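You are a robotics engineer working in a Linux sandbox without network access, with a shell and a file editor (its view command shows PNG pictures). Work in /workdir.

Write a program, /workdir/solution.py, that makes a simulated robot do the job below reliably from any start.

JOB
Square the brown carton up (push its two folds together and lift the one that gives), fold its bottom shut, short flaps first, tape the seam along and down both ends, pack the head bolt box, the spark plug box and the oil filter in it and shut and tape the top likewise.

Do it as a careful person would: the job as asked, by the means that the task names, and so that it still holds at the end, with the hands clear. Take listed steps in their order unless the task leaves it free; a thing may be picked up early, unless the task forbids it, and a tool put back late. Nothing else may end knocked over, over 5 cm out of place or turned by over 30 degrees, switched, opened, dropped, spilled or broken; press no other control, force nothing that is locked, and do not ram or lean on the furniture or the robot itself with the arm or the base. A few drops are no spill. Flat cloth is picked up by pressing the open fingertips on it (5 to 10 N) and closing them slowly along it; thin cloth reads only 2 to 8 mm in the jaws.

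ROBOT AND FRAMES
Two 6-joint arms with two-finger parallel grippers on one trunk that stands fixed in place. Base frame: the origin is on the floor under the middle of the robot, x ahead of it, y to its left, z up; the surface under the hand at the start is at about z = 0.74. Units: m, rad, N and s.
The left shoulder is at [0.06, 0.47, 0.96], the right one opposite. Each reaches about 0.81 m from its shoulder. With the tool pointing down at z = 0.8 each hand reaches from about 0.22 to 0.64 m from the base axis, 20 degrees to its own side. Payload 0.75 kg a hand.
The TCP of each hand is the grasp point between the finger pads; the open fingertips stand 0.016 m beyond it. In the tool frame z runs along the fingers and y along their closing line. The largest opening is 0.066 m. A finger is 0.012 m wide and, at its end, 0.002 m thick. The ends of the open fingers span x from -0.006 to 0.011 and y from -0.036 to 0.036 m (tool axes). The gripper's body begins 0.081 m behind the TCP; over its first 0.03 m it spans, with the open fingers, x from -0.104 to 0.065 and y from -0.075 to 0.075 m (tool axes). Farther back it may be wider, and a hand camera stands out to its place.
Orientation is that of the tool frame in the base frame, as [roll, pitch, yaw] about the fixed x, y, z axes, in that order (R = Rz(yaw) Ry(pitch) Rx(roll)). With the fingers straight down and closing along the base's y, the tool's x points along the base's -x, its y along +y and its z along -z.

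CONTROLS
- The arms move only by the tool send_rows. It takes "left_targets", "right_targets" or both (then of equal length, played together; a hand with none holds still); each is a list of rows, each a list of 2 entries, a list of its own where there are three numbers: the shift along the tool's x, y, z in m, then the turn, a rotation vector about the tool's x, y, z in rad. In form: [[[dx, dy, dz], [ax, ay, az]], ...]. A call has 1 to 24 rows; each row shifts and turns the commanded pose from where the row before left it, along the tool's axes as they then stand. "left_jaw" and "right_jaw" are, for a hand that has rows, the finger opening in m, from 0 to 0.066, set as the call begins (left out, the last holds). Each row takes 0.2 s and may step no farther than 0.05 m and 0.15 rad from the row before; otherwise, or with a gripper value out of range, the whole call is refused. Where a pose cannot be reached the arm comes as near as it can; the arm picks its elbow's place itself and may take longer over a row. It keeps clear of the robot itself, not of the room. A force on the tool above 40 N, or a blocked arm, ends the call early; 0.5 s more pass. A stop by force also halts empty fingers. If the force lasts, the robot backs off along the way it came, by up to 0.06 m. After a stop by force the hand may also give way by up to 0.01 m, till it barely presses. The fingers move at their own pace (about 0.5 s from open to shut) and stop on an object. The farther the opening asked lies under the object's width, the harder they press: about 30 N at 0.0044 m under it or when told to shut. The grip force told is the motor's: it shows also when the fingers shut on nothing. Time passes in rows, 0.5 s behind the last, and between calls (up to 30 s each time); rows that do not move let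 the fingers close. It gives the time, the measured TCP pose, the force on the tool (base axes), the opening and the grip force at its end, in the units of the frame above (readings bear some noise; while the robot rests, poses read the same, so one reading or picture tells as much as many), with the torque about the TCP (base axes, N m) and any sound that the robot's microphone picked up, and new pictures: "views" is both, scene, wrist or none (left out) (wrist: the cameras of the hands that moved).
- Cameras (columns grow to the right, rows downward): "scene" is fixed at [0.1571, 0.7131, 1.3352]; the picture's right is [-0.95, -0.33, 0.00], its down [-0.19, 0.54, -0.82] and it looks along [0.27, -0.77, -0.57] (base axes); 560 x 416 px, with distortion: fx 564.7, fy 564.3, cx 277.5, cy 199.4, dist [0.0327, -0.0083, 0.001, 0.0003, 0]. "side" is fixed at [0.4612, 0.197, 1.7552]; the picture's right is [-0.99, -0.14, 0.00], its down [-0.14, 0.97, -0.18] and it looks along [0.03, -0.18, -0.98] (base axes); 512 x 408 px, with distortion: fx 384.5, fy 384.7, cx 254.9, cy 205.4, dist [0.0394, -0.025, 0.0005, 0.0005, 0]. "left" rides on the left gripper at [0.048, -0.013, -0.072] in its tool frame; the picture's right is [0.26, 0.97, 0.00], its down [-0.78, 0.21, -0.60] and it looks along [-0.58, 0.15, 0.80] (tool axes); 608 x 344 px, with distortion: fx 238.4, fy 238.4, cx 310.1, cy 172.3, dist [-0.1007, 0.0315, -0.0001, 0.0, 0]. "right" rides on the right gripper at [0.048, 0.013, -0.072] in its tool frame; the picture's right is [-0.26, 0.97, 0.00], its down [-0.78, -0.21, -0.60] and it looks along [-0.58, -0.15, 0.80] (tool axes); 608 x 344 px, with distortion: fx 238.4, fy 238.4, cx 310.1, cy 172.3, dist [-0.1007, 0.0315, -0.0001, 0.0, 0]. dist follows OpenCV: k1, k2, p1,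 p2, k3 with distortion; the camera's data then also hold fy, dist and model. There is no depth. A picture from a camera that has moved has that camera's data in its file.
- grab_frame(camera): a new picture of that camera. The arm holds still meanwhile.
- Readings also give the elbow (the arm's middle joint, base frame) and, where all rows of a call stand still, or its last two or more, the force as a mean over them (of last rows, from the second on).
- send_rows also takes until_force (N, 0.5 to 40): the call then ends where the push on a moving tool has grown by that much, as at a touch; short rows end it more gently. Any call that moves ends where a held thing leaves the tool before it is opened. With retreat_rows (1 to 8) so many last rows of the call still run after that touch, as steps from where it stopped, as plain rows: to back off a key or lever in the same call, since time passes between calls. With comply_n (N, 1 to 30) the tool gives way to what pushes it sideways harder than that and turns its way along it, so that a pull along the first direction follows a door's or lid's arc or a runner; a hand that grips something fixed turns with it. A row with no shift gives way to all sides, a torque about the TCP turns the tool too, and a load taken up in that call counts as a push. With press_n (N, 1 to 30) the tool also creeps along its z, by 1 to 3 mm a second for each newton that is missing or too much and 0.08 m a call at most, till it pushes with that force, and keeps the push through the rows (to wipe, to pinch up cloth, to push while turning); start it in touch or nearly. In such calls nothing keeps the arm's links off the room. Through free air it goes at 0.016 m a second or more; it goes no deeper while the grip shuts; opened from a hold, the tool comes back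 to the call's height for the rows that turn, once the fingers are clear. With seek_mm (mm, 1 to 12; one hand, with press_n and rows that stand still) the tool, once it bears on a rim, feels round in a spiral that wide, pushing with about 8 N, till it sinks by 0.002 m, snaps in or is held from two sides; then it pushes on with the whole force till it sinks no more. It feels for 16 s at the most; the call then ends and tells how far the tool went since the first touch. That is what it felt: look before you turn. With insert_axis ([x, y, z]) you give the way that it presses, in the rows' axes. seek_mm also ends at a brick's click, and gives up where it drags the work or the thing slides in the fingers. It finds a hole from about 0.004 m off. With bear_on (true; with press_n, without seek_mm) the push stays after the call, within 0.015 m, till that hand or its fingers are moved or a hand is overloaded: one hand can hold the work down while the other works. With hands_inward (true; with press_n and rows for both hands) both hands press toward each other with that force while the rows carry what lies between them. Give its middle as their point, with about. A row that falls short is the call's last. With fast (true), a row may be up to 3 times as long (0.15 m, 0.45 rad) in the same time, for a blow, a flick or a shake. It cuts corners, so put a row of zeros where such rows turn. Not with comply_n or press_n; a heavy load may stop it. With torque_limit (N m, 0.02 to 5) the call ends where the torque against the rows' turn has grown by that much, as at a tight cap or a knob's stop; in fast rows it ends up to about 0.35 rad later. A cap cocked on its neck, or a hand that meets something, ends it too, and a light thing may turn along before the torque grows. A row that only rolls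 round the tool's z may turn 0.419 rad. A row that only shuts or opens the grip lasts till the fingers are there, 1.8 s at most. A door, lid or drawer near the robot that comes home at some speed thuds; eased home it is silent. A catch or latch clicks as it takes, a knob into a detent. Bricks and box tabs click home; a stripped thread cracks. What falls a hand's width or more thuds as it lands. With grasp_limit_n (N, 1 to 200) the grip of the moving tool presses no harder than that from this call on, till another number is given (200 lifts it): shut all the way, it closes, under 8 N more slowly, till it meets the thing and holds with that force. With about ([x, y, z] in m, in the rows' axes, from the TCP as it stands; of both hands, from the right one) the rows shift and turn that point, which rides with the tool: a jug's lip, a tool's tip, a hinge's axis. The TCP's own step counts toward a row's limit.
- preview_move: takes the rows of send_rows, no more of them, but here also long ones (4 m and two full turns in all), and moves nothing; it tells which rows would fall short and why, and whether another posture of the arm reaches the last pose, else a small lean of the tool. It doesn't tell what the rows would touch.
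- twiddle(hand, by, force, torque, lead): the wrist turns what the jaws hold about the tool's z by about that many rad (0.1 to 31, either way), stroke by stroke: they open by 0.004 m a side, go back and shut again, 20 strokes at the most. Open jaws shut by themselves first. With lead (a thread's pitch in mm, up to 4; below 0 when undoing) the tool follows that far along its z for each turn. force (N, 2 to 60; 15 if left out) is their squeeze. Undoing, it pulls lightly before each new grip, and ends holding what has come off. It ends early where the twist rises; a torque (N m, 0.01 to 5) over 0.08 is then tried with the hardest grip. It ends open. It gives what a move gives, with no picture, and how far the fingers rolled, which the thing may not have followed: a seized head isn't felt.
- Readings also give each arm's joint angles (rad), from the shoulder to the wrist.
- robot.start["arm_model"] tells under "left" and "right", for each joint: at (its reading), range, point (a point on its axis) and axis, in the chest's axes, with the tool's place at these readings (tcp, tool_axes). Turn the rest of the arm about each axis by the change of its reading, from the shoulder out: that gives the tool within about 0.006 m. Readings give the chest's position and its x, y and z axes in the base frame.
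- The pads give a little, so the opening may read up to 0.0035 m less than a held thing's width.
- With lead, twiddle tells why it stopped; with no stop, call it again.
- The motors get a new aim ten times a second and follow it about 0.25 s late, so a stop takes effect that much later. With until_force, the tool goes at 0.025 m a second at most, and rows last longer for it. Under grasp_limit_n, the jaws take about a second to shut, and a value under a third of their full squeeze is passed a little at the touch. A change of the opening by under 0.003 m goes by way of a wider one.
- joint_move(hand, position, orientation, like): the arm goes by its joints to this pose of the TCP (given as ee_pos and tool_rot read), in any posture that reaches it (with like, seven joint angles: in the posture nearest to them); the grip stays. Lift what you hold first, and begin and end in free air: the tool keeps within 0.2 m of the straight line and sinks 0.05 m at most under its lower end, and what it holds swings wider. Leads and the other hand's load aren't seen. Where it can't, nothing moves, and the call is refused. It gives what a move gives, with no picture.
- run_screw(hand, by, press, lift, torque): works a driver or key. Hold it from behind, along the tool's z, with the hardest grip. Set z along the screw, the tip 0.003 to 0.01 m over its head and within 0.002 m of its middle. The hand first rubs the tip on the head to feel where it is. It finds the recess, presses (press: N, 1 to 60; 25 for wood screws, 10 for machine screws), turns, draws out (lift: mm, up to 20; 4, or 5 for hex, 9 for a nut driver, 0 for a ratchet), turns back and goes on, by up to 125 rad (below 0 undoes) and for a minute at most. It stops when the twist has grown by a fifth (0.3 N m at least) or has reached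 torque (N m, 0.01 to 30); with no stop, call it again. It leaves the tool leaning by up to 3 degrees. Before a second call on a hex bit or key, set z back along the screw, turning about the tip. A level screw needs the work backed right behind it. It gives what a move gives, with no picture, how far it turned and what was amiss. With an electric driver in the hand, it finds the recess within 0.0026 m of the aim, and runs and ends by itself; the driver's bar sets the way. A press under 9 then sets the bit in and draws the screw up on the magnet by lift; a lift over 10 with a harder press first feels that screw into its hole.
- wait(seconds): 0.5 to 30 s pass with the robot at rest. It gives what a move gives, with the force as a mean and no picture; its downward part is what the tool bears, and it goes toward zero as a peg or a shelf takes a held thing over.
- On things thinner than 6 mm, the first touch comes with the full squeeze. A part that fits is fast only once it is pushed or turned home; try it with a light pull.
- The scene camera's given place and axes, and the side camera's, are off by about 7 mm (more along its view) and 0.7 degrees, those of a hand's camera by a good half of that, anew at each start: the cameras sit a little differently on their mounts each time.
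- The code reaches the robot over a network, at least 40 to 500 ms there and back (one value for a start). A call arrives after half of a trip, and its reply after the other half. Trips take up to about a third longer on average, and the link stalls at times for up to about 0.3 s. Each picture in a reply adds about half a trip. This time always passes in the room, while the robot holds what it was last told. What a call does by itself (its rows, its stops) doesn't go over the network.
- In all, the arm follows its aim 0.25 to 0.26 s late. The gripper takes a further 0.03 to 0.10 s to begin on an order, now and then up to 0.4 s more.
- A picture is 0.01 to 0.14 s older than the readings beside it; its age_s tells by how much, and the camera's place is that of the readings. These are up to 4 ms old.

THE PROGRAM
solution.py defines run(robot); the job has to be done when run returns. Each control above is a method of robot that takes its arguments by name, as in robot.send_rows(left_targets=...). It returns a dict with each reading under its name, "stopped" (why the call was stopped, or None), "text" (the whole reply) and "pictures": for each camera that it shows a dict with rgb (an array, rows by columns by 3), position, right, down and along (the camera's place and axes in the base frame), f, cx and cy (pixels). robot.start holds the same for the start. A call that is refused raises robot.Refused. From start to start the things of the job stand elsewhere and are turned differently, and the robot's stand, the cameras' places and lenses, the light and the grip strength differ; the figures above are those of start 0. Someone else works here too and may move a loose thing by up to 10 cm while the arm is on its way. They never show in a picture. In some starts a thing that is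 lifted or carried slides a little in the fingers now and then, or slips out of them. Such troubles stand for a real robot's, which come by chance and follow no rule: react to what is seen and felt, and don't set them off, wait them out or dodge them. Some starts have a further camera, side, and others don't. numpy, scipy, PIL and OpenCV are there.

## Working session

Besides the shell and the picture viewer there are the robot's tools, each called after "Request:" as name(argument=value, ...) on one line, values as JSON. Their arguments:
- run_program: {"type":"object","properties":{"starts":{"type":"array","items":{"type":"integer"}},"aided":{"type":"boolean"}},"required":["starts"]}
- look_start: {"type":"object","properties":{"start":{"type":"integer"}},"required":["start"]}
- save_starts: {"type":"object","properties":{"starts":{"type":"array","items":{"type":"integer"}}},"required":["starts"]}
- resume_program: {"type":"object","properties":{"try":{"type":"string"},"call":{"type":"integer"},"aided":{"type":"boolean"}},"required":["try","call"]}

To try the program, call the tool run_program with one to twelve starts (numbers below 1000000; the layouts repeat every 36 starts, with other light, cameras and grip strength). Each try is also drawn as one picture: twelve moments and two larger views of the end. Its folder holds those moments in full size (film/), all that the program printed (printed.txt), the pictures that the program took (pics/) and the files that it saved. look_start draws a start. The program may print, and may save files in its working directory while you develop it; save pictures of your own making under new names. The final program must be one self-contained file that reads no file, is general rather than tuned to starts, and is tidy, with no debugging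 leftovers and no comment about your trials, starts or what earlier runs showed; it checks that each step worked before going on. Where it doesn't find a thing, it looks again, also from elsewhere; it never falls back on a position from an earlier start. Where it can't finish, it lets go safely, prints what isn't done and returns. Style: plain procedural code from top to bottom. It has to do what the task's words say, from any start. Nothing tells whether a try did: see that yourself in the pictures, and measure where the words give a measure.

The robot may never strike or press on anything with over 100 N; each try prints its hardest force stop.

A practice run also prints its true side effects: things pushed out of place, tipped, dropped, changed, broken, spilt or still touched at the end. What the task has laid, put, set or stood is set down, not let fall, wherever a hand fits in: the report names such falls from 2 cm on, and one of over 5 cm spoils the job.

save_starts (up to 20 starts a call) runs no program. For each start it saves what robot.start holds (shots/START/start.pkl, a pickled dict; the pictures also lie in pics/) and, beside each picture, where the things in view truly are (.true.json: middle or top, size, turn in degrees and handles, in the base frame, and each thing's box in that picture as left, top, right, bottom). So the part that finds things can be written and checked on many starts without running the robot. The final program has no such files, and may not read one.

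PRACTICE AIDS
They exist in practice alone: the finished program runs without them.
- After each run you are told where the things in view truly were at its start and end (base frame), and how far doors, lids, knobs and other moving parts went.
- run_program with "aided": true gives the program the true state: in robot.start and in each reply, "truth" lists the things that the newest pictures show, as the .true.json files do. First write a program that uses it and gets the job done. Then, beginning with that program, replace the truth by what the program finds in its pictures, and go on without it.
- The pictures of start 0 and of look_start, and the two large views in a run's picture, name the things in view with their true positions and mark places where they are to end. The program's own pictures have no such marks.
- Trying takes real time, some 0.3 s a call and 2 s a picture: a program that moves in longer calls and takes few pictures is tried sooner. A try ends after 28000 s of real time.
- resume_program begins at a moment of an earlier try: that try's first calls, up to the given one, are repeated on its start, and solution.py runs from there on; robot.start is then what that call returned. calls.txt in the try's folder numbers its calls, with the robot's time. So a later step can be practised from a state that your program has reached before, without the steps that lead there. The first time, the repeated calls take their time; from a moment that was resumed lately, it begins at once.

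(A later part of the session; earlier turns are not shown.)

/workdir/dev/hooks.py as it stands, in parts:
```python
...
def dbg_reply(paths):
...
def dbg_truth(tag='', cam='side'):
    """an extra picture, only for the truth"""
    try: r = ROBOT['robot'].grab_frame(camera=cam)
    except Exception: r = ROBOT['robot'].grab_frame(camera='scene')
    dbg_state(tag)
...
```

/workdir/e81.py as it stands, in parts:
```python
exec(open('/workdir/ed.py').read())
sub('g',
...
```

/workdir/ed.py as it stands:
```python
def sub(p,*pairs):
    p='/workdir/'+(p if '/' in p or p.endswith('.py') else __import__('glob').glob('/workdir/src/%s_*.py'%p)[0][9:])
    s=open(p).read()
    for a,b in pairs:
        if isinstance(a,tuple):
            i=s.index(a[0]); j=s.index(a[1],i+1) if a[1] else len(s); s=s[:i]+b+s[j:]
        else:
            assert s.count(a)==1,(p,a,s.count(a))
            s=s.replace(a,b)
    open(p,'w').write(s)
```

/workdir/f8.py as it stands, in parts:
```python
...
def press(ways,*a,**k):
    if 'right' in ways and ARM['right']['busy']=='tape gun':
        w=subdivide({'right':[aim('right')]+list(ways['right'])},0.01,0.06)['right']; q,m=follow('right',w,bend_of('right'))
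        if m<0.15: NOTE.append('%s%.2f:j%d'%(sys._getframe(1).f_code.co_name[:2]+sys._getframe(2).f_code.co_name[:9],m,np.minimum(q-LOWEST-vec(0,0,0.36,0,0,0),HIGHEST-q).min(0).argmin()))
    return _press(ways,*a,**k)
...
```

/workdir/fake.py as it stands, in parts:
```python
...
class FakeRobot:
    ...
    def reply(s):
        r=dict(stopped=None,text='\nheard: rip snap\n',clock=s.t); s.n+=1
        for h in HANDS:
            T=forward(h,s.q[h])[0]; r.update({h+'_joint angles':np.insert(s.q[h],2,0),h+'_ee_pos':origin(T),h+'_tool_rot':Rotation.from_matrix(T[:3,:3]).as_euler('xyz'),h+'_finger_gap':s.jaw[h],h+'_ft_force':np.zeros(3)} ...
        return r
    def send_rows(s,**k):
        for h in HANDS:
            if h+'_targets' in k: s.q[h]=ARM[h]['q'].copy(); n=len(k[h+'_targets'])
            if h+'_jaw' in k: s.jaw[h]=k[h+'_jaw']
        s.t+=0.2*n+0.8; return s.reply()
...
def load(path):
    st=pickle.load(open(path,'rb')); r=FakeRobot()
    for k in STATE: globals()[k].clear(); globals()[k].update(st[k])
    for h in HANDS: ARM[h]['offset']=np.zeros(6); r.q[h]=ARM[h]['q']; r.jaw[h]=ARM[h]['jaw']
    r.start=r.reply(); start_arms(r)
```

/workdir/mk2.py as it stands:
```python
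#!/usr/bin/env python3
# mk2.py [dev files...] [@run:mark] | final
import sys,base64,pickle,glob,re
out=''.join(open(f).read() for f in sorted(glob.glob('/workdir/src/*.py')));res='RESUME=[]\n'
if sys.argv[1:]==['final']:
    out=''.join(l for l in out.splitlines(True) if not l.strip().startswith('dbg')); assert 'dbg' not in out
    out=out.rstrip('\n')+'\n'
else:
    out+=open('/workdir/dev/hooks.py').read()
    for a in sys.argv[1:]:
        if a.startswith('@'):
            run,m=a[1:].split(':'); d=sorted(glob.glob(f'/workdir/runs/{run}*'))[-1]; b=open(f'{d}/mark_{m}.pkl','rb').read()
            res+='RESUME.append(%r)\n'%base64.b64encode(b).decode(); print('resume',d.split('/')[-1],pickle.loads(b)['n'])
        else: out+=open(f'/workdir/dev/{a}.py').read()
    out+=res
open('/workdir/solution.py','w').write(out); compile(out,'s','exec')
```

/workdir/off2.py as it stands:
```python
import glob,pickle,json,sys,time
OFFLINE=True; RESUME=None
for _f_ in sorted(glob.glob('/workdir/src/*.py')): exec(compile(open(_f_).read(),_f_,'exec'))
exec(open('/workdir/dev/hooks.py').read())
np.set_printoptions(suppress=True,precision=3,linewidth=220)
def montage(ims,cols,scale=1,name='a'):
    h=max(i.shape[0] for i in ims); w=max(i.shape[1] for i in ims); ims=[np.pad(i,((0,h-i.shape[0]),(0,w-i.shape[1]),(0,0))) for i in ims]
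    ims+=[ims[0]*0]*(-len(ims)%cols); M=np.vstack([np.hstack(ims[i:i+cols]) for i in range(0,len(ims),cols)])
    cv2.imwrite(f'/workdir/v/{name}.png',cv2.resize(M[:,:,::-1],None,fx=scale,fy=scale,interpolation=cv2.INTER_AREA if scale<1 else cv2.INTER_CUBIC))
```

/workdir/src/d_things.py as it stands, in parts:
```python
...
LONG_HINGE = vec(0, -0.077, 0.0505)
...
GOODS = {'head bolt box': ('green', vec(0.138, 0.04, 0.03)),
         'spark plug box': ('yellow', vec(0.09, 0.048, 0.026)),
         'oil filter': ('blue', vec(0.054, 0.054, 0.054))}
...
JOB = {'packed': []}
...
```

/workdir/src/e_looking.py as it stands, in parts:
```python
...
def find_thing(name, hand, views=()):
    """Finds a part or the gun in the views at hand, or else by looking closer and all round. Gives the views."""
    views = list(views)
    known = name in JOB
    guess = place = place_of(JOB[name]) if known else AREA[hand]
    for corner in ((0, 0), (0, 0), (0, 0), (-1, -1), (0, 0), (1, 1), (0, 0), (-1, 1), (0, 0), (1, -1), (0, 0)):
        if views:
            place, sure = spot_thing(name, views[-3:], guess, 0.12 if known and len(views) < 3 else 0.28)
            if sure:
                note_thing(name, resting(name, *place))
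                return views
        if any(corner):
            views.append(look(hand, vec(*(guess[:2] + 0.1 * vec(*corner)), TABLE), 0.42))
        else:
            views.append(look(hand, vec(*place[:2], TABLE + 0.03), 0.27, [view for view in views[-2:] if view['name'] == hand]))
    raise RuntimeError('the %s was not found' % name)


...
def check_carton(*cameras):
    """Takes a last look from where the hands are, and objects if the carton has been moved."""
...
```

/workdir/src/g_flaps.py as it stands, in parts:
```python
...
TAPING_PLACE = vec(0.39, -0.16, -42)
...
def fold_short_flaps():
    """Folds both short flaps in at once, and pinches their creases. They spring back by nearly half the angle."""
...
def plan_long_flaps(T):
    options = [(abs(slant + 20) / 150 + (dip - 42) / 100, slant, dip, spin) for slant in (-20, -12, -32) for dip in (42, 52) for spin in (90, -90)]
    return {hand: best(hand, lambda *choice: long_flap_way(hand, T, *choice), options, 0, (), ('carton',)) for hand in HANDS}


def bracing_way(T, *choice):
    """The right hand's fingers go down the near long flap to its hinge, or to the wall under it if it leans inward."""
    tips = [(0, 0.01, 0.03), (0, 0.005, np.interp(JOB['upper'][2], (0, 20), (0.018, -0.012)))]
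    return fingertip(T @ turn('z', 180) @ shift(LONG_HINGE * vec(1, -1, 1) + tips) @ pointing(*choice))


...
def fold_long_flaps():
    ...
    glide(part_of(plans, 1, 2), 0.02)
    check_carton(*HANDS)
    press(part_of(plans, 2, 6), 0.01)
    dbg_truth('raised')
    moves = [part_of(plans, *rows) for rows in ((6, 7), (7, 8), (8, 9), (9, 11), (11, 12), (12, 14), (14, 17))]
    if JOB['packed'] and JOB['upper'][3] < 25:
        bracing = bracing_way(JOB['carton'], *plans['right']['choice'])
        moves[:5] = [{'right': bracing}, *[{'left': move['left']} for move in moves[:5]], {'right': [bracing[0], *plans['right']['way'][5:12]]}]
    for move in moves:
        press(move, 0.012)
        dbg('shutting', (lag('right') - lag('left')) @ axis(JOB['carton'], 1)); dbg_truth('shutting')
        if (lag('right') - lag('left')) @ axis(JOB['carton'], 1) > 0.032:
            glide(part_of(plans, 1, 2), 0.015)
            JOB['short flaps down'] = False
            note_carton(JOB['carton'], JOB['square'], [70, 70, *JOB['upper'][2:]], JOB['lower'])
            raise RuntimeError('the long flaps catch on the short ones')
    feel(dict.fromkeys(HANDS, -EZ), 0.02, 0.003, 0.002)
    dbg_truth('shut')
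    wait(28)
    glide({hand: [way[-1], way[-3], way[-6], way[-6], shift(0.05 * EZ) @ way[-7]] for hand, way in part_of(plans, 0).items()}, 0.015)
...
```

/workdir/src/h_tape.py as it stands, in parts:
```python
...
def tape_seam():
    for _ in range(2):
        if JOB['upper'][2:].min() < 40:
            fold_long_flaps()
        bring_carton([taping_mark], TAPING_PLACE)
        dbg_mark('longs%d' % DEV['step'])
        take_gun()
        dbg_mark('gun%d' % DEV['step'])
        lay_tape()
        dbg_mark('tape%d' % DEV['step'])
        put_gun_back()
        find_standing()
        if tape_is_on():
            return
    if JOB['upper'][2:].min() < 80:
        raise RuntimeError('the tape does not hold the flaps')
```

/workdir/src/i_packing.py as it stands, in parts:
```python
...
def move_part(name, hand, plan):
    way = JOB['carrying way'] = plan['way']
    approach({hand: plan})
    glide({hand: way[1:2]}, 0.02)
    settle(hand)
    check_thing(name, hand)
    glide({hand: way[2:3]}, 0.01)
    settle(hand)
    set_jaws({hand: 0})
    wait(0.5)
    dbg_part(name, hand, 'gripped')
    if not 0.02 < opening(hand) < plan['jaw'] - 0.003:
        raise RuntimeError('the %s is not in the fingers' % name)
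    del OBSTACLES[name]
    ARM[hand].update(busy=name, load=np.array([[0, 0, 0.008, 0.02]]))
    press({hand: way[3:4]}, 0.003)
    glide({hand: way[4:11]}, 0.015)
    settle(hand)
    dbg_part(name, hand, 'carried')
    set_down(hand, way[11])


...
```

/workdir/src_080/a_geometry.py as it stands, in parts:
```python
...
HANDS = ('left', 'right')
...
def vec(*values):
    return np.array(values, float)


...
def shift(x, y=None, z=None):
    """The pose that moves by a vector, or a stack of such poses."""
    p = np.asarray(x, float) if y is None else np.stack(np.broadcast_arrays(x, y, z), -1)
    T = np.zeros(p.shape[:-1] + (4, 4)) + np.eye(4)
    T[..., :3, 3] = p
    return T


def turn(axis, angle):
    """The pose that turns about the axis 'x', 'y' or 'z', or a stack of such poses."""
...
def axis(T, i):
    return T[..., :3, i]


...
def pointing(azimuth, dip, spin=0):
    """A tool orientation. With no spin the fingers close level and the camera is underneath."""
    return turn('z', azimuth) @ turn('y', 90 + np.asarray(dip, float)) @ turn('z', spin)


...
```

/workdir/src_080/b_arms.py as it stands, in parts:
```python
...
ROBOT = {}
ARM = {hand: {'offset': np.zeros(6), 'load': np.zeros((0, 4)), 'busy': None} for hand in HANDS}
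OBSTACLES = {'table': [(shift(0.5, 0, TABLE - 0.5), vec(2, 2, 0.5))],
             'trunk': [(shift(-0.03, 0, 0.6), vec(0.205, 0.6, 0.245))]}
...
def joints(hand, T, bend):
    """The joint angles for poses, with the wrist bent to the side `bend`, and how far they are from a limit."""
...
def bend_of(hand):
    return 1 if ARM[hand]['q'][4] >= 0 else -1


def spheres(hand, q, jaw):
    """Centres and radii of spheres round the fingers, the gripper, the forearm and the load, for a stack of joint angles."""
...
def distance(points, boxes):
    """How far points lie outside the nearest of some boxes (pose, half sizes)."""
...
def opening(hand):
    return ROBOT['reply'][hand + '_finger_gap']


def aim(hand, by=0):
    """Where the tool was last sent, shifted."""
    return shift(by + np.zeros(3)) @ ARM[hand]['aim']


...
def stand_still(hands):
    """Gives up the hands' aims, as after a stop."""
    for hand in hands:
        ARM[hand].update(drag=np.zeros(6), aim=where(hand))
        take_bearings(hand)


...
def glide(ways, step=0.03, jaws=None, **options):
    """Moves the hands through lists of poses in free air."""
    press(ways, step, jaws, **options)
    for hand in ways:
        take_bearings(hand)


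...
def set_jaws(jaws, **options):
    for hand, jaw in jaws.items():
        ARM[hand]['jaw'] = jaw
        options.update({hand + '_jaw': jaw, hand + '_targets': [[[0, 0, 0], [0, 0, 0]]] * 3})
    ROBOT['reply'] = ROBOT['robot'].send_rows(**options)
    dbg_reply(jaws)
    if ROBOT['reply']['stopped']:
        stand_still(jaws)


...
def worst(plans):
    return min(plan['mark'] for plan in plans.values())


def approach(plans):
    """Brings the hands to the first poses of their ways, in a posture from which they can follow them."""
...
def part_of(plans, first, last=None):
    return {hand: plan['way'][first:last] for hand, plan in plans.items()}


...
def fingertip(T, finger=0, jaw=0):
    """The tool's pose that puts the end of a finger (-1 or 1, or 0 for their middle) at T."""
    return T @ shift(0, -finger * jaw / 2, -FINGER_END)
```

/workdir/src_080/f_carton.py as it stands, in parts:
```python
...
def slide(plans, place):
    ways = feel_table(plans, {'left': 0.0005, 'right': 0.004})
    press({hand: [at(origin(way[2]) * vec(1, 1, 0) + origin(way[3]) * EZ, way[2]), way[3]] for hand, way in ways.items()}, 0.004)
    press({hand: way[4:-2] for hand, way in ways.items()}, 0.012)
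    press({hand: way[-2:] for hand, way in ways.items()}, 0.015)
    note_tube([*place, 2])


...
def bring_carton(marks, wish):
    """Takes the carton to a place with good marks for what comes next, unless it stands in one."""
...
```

```bash
cd /workdir; cat > e82.py <<'EOF'
exec(open('/workdir/ed.py').read())
sub('g',
 (('def bracing_way(','    for move in moves:'), '''def shutting_moves(plans):
    """The moves that shut the long flaps. At the bottom they are pushed at once, so that the carton does not slide.

    At the top the near flap is limp. So the right hand first braces the wall under it, while the left hand shuts the
    stiff far flap and is sent farther for it, as the arm gives.
    """
    rows = (6, 7), (7, 8), (8, 9), (9, 11), (11, 14), (14, 17)
    if not JOB['packed']:
        return [part_of(plans, first, last) for first, last in rows]
    T, near = JOB['carton'], plans['right']['way']
    tips = LONG_HINGE * vec(1, -1, 1) + [(0, 0.015, 0.03), (0, 0.015, -0.011), (0, 0.002, -0.011)]
    bracing = fingertip(T @ turn('z', 180) @ shift(tips) @ pointing(*plans['right']['choice']))
    farther = np.interp(range(17), (5, 7, 11, 14), (0, 0.012, 0.012, 0)) * (JOB['upper'][3] < 25)
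    far = shift(-np.outer(farther, axis(T, 1))) @ plans['left']['way']
    return ([{'right': bracing}] + [{'left': far[first:last]} for first, last in rows]
            + [{'right': [bracing[1], bracing[0], near[5]]}] + [{'right': near[first:last]} for first, last in rows])


def fold_long_flaps():
    """Shuts both long flaps and holds them for a while. They spring half open again."""
    bring_carton([taping_mark, lambda T: worst(plan_long_flaps(T))], TAPING_PLACE)
    plans = plan_long_flaps(JOB['carton'])
    approach(plans)
    glide(part_of(plans, 1, 2), 0.02)
    check_carton(*HANDS)
    press(part_of(plans, 2, 6), 0.01)
    dbg_truth('raised')
'''),
 ("for move in moves:","for move in shutting_moves(plans):"),
 ("> 0.032:","> 0.035:"))
sub('b',
 ("""    ROBOT['reply'] = ROBOT['robot'].send_rows(**options)
    dbg_reply(jaws)
    if ROBOT['reply']['stopped']:
        stand_still(jaws)
""","""    for _ in range(2):
        ROBOT['reply'] = ROBOT['robot'].send_rows(**options)
        dbg_reply(jaws)
        if not ROBOT['reply']['stopped']:
            return
        stand_still(jaws)
"""))
sub('i',
 ("if not 0.02 < opening(hand) < plan['jaw'] - 0.003:","if not 0.02 < opening(hand) < GOODS[name][1][1] + 0.004:"))
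sub('e',
 ("""            if sure:
""","""            confirmed = np.linalg.norm(place[:2] - guess[:2]) < 0.015 or sum(view['name'] in HANDS for view in views) > 1
            if sure and confirmed:
"""))
EOF
python3 e82.py; ./mk2.py; grep -h "PART.*gripped" runs/08[01]_*/log.txt | awk '{print $2, $NF}' | sort | awk '{a[$1]=a[$1]" "$2} END{for(k in a) print k,a[k]}' | tr ' ' '\n' | uniq | tr '\n' ' '; echo; grep -h "^shutting" runs/081_*/log.txt | awk '{print $2}' | sort -g | tail -5 | tr '\n' ' '; grep -h "stopped in row 1 " runs/08[01]*/log.txt | grep -c "left the tool"; grep -h "stopped in row" runs/08[01]*/log.txt | grep -v "left the tool" | sed -E 's/ +/ /g' | cut -c1-200
```

```text
oil  51.2 51.3 51.4 51.5 51.6 51.7 51.8 52 52.1 52.2 52.3 52.4 52.8 spark  47.1 47.2 47.3 47.4 47.5 48.6 48.8 49 49.4 49.5 49.6 49.8 50.1 50.5 50.9 51.2 51.4 54.1 head  39.5 39.6 39.7 39.8 40 40.9 41.4 42.3 42.6 42.8 43.1 51 52.5 
0.02571 0.02625 0.02644 0.02834 0.02888 3
 .695 t1528 l [ 0.417 -0.157 0.895] e[ 9 -13 86] r[-5 -6 -1] F[ 4 -7 2] g29.9 stopped in row 9 (left hand): the force on the tool passed its limit at 40 N
RuntimeError: a move was cut short: stopped in row 9 (left hand): the force on the tool passed its limit at 40 N (the readings are from after the stop); the commanded pose is now the measured one
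 .807 t1776 l [ 0.403 -0.16 0.896] e[ 9 -14 87] r[-5 -7 -1] F[-1 -2 2] g29.5 stopped in row 9 (left hand): the force on the tool passed its limit at 40 N
RuntimeError: a move was cut short: stopped in row 9 (left hand): the force on the tool passed its limit at 40 N (the readings are from after the stop); the commanded pose is now the measured one
 .943 t2078 l [ 0.391 -0.162 0.896] e[ 6 -14 87] r[-5 -6 -2] F[ 0 -4 1] g29.5 stopped in row 9 (left hand): the force on the tool passed its limit at 40 N
RuntimeError: a move was cut short: stopped in row 9 (left hand): the force on the tool passed its limit at 40 N (the readings are from after the stop); the commanded pose is now the measured one
 .1080 t2383 l [ 0.4 -0.165 0.897] e[ 8 -14 88] r[-5 -6 -1] F[-2 0 2] g29.5 stopped in row 9 (left hand): the force on the tool passed its limit at 40 N
RuntimeError: a move was cut short: stopped in row 9 (left hand): the force on the tool passed its limit at 40 N (the readings are from after the stop); the commanded pose is now the measured one
 .715 t1433 l [ 0.393 -0.167 0.895] e[ 9 -16 86] r[-6 -7 -1] F[ 0 -1 3] g29.6 stopped in row 9 (left hand): the force on the tool passed its limit at 40 N
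RuntimeError: a move was cut short: stopped in row 9 (left hand): the force on the tool passed its limit at 40 N (the readings are from after the stop); the commanded pose is now the measured one
 .833 t1665 l [ 0.399 -0.161 0.896] e[ 9 -16 86] r[-6 -7 -2] F[ 1 -5 2] g29.6 stopped in row 9 (left hand): the force on the tool passed its limit at 40 N
RuntimeError: a move was cut short: stopped in row 9 (left hand): the force on the tool passed its limit at 40 N (the readings are from after the stop); the commanded pose is now the measured one
 .950 t1896 l [ 0.398 -0.161 0.895] e[ 10 -16 86] r[-5 -7 -2] F[-1 -1 3] g30.0 stopped in row 9 (left hand): the force on the tool passed its limit at 40 N
RuntimeError: a move was cut short: stopped in row 9 (left hand): the force on the tool passed its limit at 40 N (the readings are from after the stop); the commanded pose is now the measured one
 .679 t1232 l [ 0.328 -0.169 0.904] e[-14 -25 82] r[-5 -6 -5] F[ 0 1 -2] g66.0 stopped in row 13 (left hand): the force on the tool passed its limit at 40 N
RuntimeError: a move was cut short: stopped in row 13 (left hand): the force on the tool passed its limit at 40 N (the readings are from after the stop); the commanded pose is now the measured one
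 .824 t1622 l [ 0.411 -0.161 0.895] e[ 12 -14 85] r[-6 -6 -1] F[ 1 -4 1] g29.8 stopped in row 9 (left hand): the force on the tool passed its limit at 40 N
RuntimeError: a move was cut short: stopped in row 9 (left hand): the force on the tool passed its limit at 40 N (the readings are from after the stop); the commanded pose is now the measured one
 .939 t1845 l [ 0.382 -0.16 0.895] e[ 6 -15 86] r[-5 -6 -2] F[ 1 -3 2] g29.8 stopped in row 9 (left hand): the force on the tool passed its limit at 40 N
RuntimeError: a move was cut short: stopped in row 9 (left hand): the force on the tool passed its limit at 40 N (the readings are from after the stop); the commanded pose is now the measured one
 .1056 t2082 l [ 0.387 -0.161 0.895] e[ 5 -14 86] r[-5 -6 -2] F[ 2 -6 0] g29.9 stopped in row 9 (left hand): the force on the tool passed its limit at 40 N
RuntimeError: a move was cut short: stopped in row 9 (left hand): the force on the tool passed its limit at 40 N (the readings are from after the stop); the commanded pose is now the measured one
 .1175 t2320 l [ 0.391 -0.159 0.895] e[ 7 -15 85] r[-5 -6 -2] F[-2 0 2] g29.8 stopped in row 9 (left hand): the force on the tool passed its limit at 40 N
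RuntimeError: a move was cut short: stopped in row 9 (left hand): the force on the tool passed its limit at 40 N (the readings are from after the stop); the commanded pose is now the measured one
 .1289 t2555 l [ 0.391 -0.161 0.895] e[ 7 -16 86] r[-5 -6 -2] F[ 0 -4 1] g29.8 stopped in row 9 (left hand): the force on the tool passed its limit at 40 N
RuntimeError: a move was cut short: stopped in row 9 (left hand): the force on the tool passed its limit at 40 N (the readings are from after the stop); the commanded pose is now the measured one
 .487 t897 l [0.613 0.128 0.769] e[218 149 -79] r[ 6 5 18] F[-1 -1 0] g41.0 stopped in row 8 (left hand): the arm was blocked; the commanded pose is now the measured one
RuntimeError: a move was cut short: stopped in row 8 (left hand): the arm was blocked; the commanded pose is now the measured one
 .488 t899 l [0.601 0.138 0.776] e[-28 23 -72] r[ 8 11 0] F[-1 -1 -2] g41.0 stopped in row 8 (left hand): the arm was blocked; the commanded pose is now the measured one
RuntimeError: a move was cut short: stopped in row 8 (left hand): the arm was blocked; the commanded pose is now the measured one
 .489 t901 l [0.589 0.146 0.78 ] e[-40 31 -68] r[11 15 0] F[-3 2 -3] g41.0 stopped in row 7 (left hand): the arm was blocked; the commanded pose is now the measured one
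RuntimeError: a move was cut short: stopped in row 7 (left hand): the arm was blocked; the commanded pose is now the measured one
 .493 t907 l [0.626 0.115 0.839] e[ -3 0 -14] r[1 1 0] F[ 6 -4 -2] g40.7 stopped in row 1 (left hand): the arm was blocked; the commanded pose is now the measured one
RuntimeError: a move was cut short: stopped in row 1 (left hand): the arm was blocked; the commanded pose is now the measured one
 .498 t911 l [0.627 0.117 0.841] e[ -2 2 -13] r[1 1 0] F[ 6 -3 -2] g40.7 stopped in row 1 (left hand): the force on the tool passed its limit at 40 N
RuntimeError: a move was cut short: stopped in row 1 (left hand): the force on the tool passed its limit at 40 N (the readings are from after the stop); the commanded pose is now the measured one
 .502 t915 l [0.628 0.115 0.844] e[-1 0 -9] r[0 1 0] F[ 3 -1 -1] g40.7 stopped in row 1 (left hand): the force on the tool passed its limit at 40 N
 .731 t1540 l [ 0.395 -0.155 0.894] e[ 7 -13 85] r[-5 -6 -2] F[-2 -2 3] g31.2 stopped in row 9 (left hand): the force on the tool passed its limit at 40 N
RuntimeError: a move was cut short: stopped in row 9 (left hand): the force on the tool passed its limit at 40 N (the readings are from after the stop); the commanded pose is now the measured one
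 .879 t1860 l [ 0.405 -0.157 0.896] e[ 11 -14 87] r[-6 -6 -1] F[ 2 -5 2] g30.0 stopped in row 9 (left hand): the force on the tool passed its limit at 40 N
RuntimeError: a move was cut short: stopped in row 9 (left hand): the force on the tool passed its limit at 40 N (the readings are from after the stop); the commanded pose is now the measured one
 .1016 t2152 r [ 0.349 -0.657 0.797] e[ 5 -2 18] r[-1 -1 1] F[ 2 -2 4] g0.0 stopped in row 7 (right hand): the force on the tool passed its limit at 40 N
RuntimeError: a move was cut short: stopped in row 7 (right hand): the force on the tool passed its limit at 40 N (the readings are from after the stop); the commanded pose is now the measured one
 .426 t738 l [ 0.307 -0.103 0.921] e[ 4 -2 13] r[-1 -1 0] F[ 1 -8 5] g60.0 r [ 0.475 -0.249 0.923] e[ 0 1 15] r[ 1 -1 0] F[-4 -1 -2] g65.2 stopped in row 1 (right hand): the force on the tool passed i
RuntimeError: a move was cut short: stopped in row 1 (right hand): the force on the tool passed its limit at 40 N (the readings are from after the stop); the commanded pose is now the measured one
 .448 t763 l [ 0.308 -0.1 0.921] e[ 3 -2 13] r[-1 -1 0] F[ 2 -5 3] g60.0 r [ 0.479 -0.245 0.923] e[ 2 3 15] r[ 1 -1 0] F[-1 -1 3] g63.6 stopped in row 1 (right hand): the force on the tool passed its 
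RuntimeError: a move was cut short: stopped in row 1 (right hand): the force on the tool passed its limit at 46 N (the readings are from after the stop); the commanded pose is now the measured one
 .470 t788 l [ 0.311 -0.099 0.921] e[ 6 0 13] r[-1 -1 0] F[-4 9 0] g60.0 r [ 0.479 -0.244 0.923] e[ 2 4 15] r[ 1 -2 0] F[-3 -1 2] g63.2 stopped in row 1 (right hand): the force on the tool passed its 
RuntimeError: a move was cut short: stopped in row 1 (right hand): the force on the tool passed its limit at 40 N (the readings are from after the stop); the commanded pose is now the measured one
 .821 t1543 l [ 0.327 -0.214 0.871] e[ 8 1 -82] r[3 1 1] F[-4 15 -1] g0.0 r [ 0.297 -0.3 0.898] e[ 2 6 -56] r[-1 0 0] F[-5 -2 4] g0.0 stopped in row 7 (left hand): the force on the tool passed its lim
RuntimeError: a move was cut short: stopped in row 7 (left hand): the force on the tool passed its limit at 40 N (the readings are from after the stop); the commanded pose is now the measured one
 .433 t856 l [0.542 0.037 0.77 ] e[197 36 -78] r[ 4 4 -13] F[ 4 -5 -3] g39.6 stopped in row 7 (left hand): the arm was blocked; the commanded pose is now the measured one
RuntimeError: a move was cut short: stopped in row 7 (left hand): the arm was blocked; the commanded pose is now the measured one
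 .434 t858 l [0.531 0.048 0.771] e[-21 21 -77] r[8 7 0] F[-1 2 -2] g39.6 stopped in row 7 (left hand): the force on the tool passed its limit at 40 N
RuntimeError: a move was cut short: stopped in row 7 (left hand): the force on the tool passed its limit at 40 N (the readings are from after the stop); the commanded pose is now the measured one
 .435 t860 l [0.521 0.058 0.772] e[-31 32 -76] r[12 10 0] F[-2 1 -2] g39.6 stopped in row 7 (left hand): the arm was blocked; the commanded pose is now the measured one
RuntimeError: a move was cut short: stopped in row 7 (left hand): the arm was blocked; the commanded pose is now the measured one
 .465 t908 l [0.546 0.042 0.77 ] e[202 44 -78] r[ 3 5 -12] F[ 3 -3 -2] g39.6 stopped in row 7 (left hand): the force on the tool passed its limit at 40 N
RuntimeError: a move was cut short: stopped in row 7 (left hand): the force on the tool passed its limit at 40 N (the readings are from after the stop); the commanded pose is now the measured one
 .466 t910 l [0.537 0.052 0.775] e[-20 22 -74] r[8 8 0] F[ 1 -1 -2] g39.6 stopped in row 8 (left hand): the arm was blocked; the commanded pose is now the measured one
RuntimeError: a move was cut short: stopped in row 8 (left hand): the arm was blocked; the commanded pose is now the measured one
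 .467 t912 l [0.527 0.062 0.782] e[-30 32 -66] r[12 11 0] F[-2 2 -3] g39.6 stopped in row 8 (left hand): the force on the tool passed its limit at 40 N
 .759 t1625 l [ 0.401 -0.16 0.894] e[ 11 -14 85] r[-5 -6 -1] F[-2 -2 2] g29.7 stopped in row 9 (left hand): the force on the tool passed its limit at 40 N
RuntimeError: a move was cut short: stopped in row 9 (left hand): the force on the tool passed its limit at 40 N (the readings are from after the stop); the commanded pose is now the measured one
 .875 t1879 l [ 0.399 -0.162 0.895] e[ 11 -15 86] r[-6 -6 -1] F[ 1 -3 3] g29.7 stopped in row 9 (left hand): the force on the tool passed its limit at 40 N
RuntimeError: a move was cut short: stopped in row 9 (left hand): the force on the tool passed its limit at 40 N (the readings are from after the stop); the commanded pose is now the measured one
 .1016 t2191 l [ 0.398 -0.165 0.896] e[ 9 -15 87] r[-6 -7 -1] F[ 0 -3 2] g29.7 stopped in row 9 (left hand): the force on the tool passed its limit at 40 N
RuntimeError: a move was cut short: stopped in row 9 (left hand): the force on the tool passed its limit at 40 N (the readings are from after the stop); the commanded pose is now the measured one
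 .1132 t2446 l [ 0.401 -0.16 0.895] e[ 10 -14 86] r[-6 -7 -1] F[-1 0 2] g29.7 stopped in row 9 (left hand): the force on the tool passed its limit at 40 N
RuntimeError: a move was cut short: stopped in row 9 (left hand): the force on the tool passed its limit at 40 N (the readings are from after the stop); the commanded pose is now the measured one
 .787 t1332 r [ 0.274 -0.314 0.856] e[-1 3 14] r[1 0 0] F[ 1 -1 5] g0.0 stopped in row 8 (right hand): the force on the tool passed its limit at 44 N
RuntimeError: a move was cut short: stopped in row 8 (right hand): the force on the tool passed its limit at 44 N (the readings are from after the stop); the commanded pose is now the measured one
 .549 t1032 r [ 0.333 -0.001 0.765] e[-3 2 0] r[0 0 0] F[-1 1 -1] g54.1 stopped in row 1 (right hand): the force on the tool passed its limit at 40 N
 .606 t1002 r [ 0.424 -0.244 0.843] e[10 3 55] r[ 2 -3 0] F[-1 -3 0] g39.6 stopped in row 9 (right hand): the force on the tool passed its limit at 40 N
RuntimeError: a move was cut short: stopped in row 9 (right hand): the force on the tool passed its limit at 40 N (the readings are from after the stop); the commanded pose is now the measured one
```

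```bash
cd /workdir; python3 - <<'EOF'
exec(open('/workdir/ed.py').read())
sub('i',("if not 0.02 < opening(hand) < GOODS[name][1][1] + 0.004:","if not 0.02 < opening(hand) < plan['jaw'] - 0.003 or ROBOT['reply'][hand + '_gripper_force'] < 8:"))
sub('fake.py',("h+'_ft_force':np.zeros(3)","h+'_ft_force':np.zeros(3),h+'_gripper_force':30"))
EOF
./mk2.py; grep -h -o "gripper_force[^,]*" runs/081_start40*/calls.txt | sort | uniq -c | sort -rn | head -3; sed -n '545,552p' runs/081_start64*/calls.txt | cut -c1-250; cat > f8.py <<'EOF'
exec(open('/workdir/fake.py').read())
_press=press
def press(ways,*a,**k):
    r=_press(ways,*a,**k)
    if sys._getframe(1).f_code.co_name=='fold_long_flaps':
        for h in ways:
            q=ARM[h]['q']; c,rr=spheres(h,q[None],0); f=(distance(c,OBSTACLES['trunk'])-rr).min(); m=joints(h,aim(h),bend_of(h))[1]
            if f<0.03 or m<0.15: NOTE.append('%s m%.2f f%d'%(h[0],m,f*1000))
    return r
for run in (38,53,40,45,57,37,98,95,77,80):
    load(glob.glob('/workdir/runs/081_start%s*/mark_s8.pkl'%run)[0]); NOTE.clear()
    try: fold_short_flaps(); NOTE.append('|'); fold_long_flaps()
    except RuntimeError as e: NOTE.append('FAIL %s'%e)
    print(run,' '.join(NOTE))
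EOF
python3 f8.py
```

```text
545 1028.6 s send_rows
546 1029.5 s send_rows
547 1030.3 s send_rows
548 1031.2 s send_rows
549 1032.1 s send_rows
550 1033.2 s wait
551 1033.3 s grab_frame
552 1034.5 s send_rows
38 @0.39,-0.17,-42 m0.4 n74 0.3/0.5 1.0/1.0 | 1.0/1.0
53 @0.39,-0.17,-42 m0.4 n74 0.3/0.6 1.0/1.0 | 1.0/1.0
40 @0.39,-0.17,-42 m0.4 n74 0.3/0.5 1.0/1.0 | 1.0/1.0
45 @0.41,-0.13,-42 m0.4 n80 0.2/0.3 1.0/0.7 | 1.0/1.0
57 @0.39,-0.17,-42 m0.4 n74 0.3/0.6 1.0/1.0 | 1.0/1.0
37 @0.39,-0.17,-42 m0.4 n74 0.3/0.5 1.0/1.0 | 1.0/1.0
98 @0.39,-0.17,-42 m0.4 n74 0.3/0.3 1.0/1.0 | 1.0/1.0
95 @0.41,-0.19,-42 m0.3 n96 0.2/0.3 1.0/1.0 | 0.7/1.0
77 @0.41,-0.13,-42 m0.4 n80 0.2/0.3 1.0/0.7 | 1.0/1.0
80 @0.39,-0.17,-42 m0.4 n74 0.3/0.6 1.0/1.0 | 1.0/1.0
```

```bash
cd /workdir; ls; wc -l src/*; cat mk2.py; ls runs 2>/dev/null | tail -5
```

```text
an1.py
an2.py
an3.py
an4.py
an5.py
an6.py
cal.pkl
cal2.pkl
crop.py
dev
e81.py
e81b.py
e82.py
ed.py
edges.pkl
f1.py
f2.py
f3.py
f4.py
f5.py
f6.py
f7.py
f8.py
f9.py
fake.py
ff.sh
g1.py
k1.py
lay.py
lay2.py
lay3.py
layouts.pkl
lg.sh
ll.sh
mk.py
mk2.py
mont.py
off.py
off2.py
pics
plot.py
runs
shots
show.sh
sl.sh
solution.py
src
src_077
src_080
start0
stood.txt
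t1.py
t10.py
t2.py
t3.py
t4.py
t5.py
t6.py
t7.py
t8.py
t9.py
tl.sh
v
zoom.py
   121 src/a_geometry.py
   415 src/b_arms.py
   243 src/c_vision.py
   124 src/d_things.py
   259 src/e_looking.py
   335 src/f_carton.py
   174 src/g_flaps.py
   306 src/h_tape.py
   230 src/i_packing.py
    75 src/j_job.py
  2282 total
#!/usr/bin/env python3
# mk2.py [dev files...] [@run:mark] | final
import sys,base64,pickle,glob,re
out=''.join(open(f).read() for f in sorted(glob.glob('/workdir/src/*.py')));res='RESUME=[]\n'
if sys.argv[1:]==['final']:
    out=''.join(l for l in out.splitlines(True) if not l.strip().startswith('dbg')); assert 'dbg' not in out
    out=out.rstrip('\n')+'\n'
else:
    out+=open('/workdir/dev/hooks.py').read()
    for a in sys.argv[1:]:
        if a.startswith('@'):
            run,m=a[1:].split(':'); d=sorted(glob.glob(f'/workdir/runs/{run}*'))[-1]; b=open(f'{d}/mark_{m}.pkl','rb').read()
            res+='RESUME.append(%r)\n'%base64.b64encode(b).decode(); print('resume',d.split('/')[-1],pickle.loads(b)['n'])
        else: out+=open(f'/workdir/dev/{a}.py').read()
    out+=res
open('/workdir/solution.py','w').write(out); compile(out,'s','exec')
081_start71
081_start77
081_start80
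081_start95
081_start98
```

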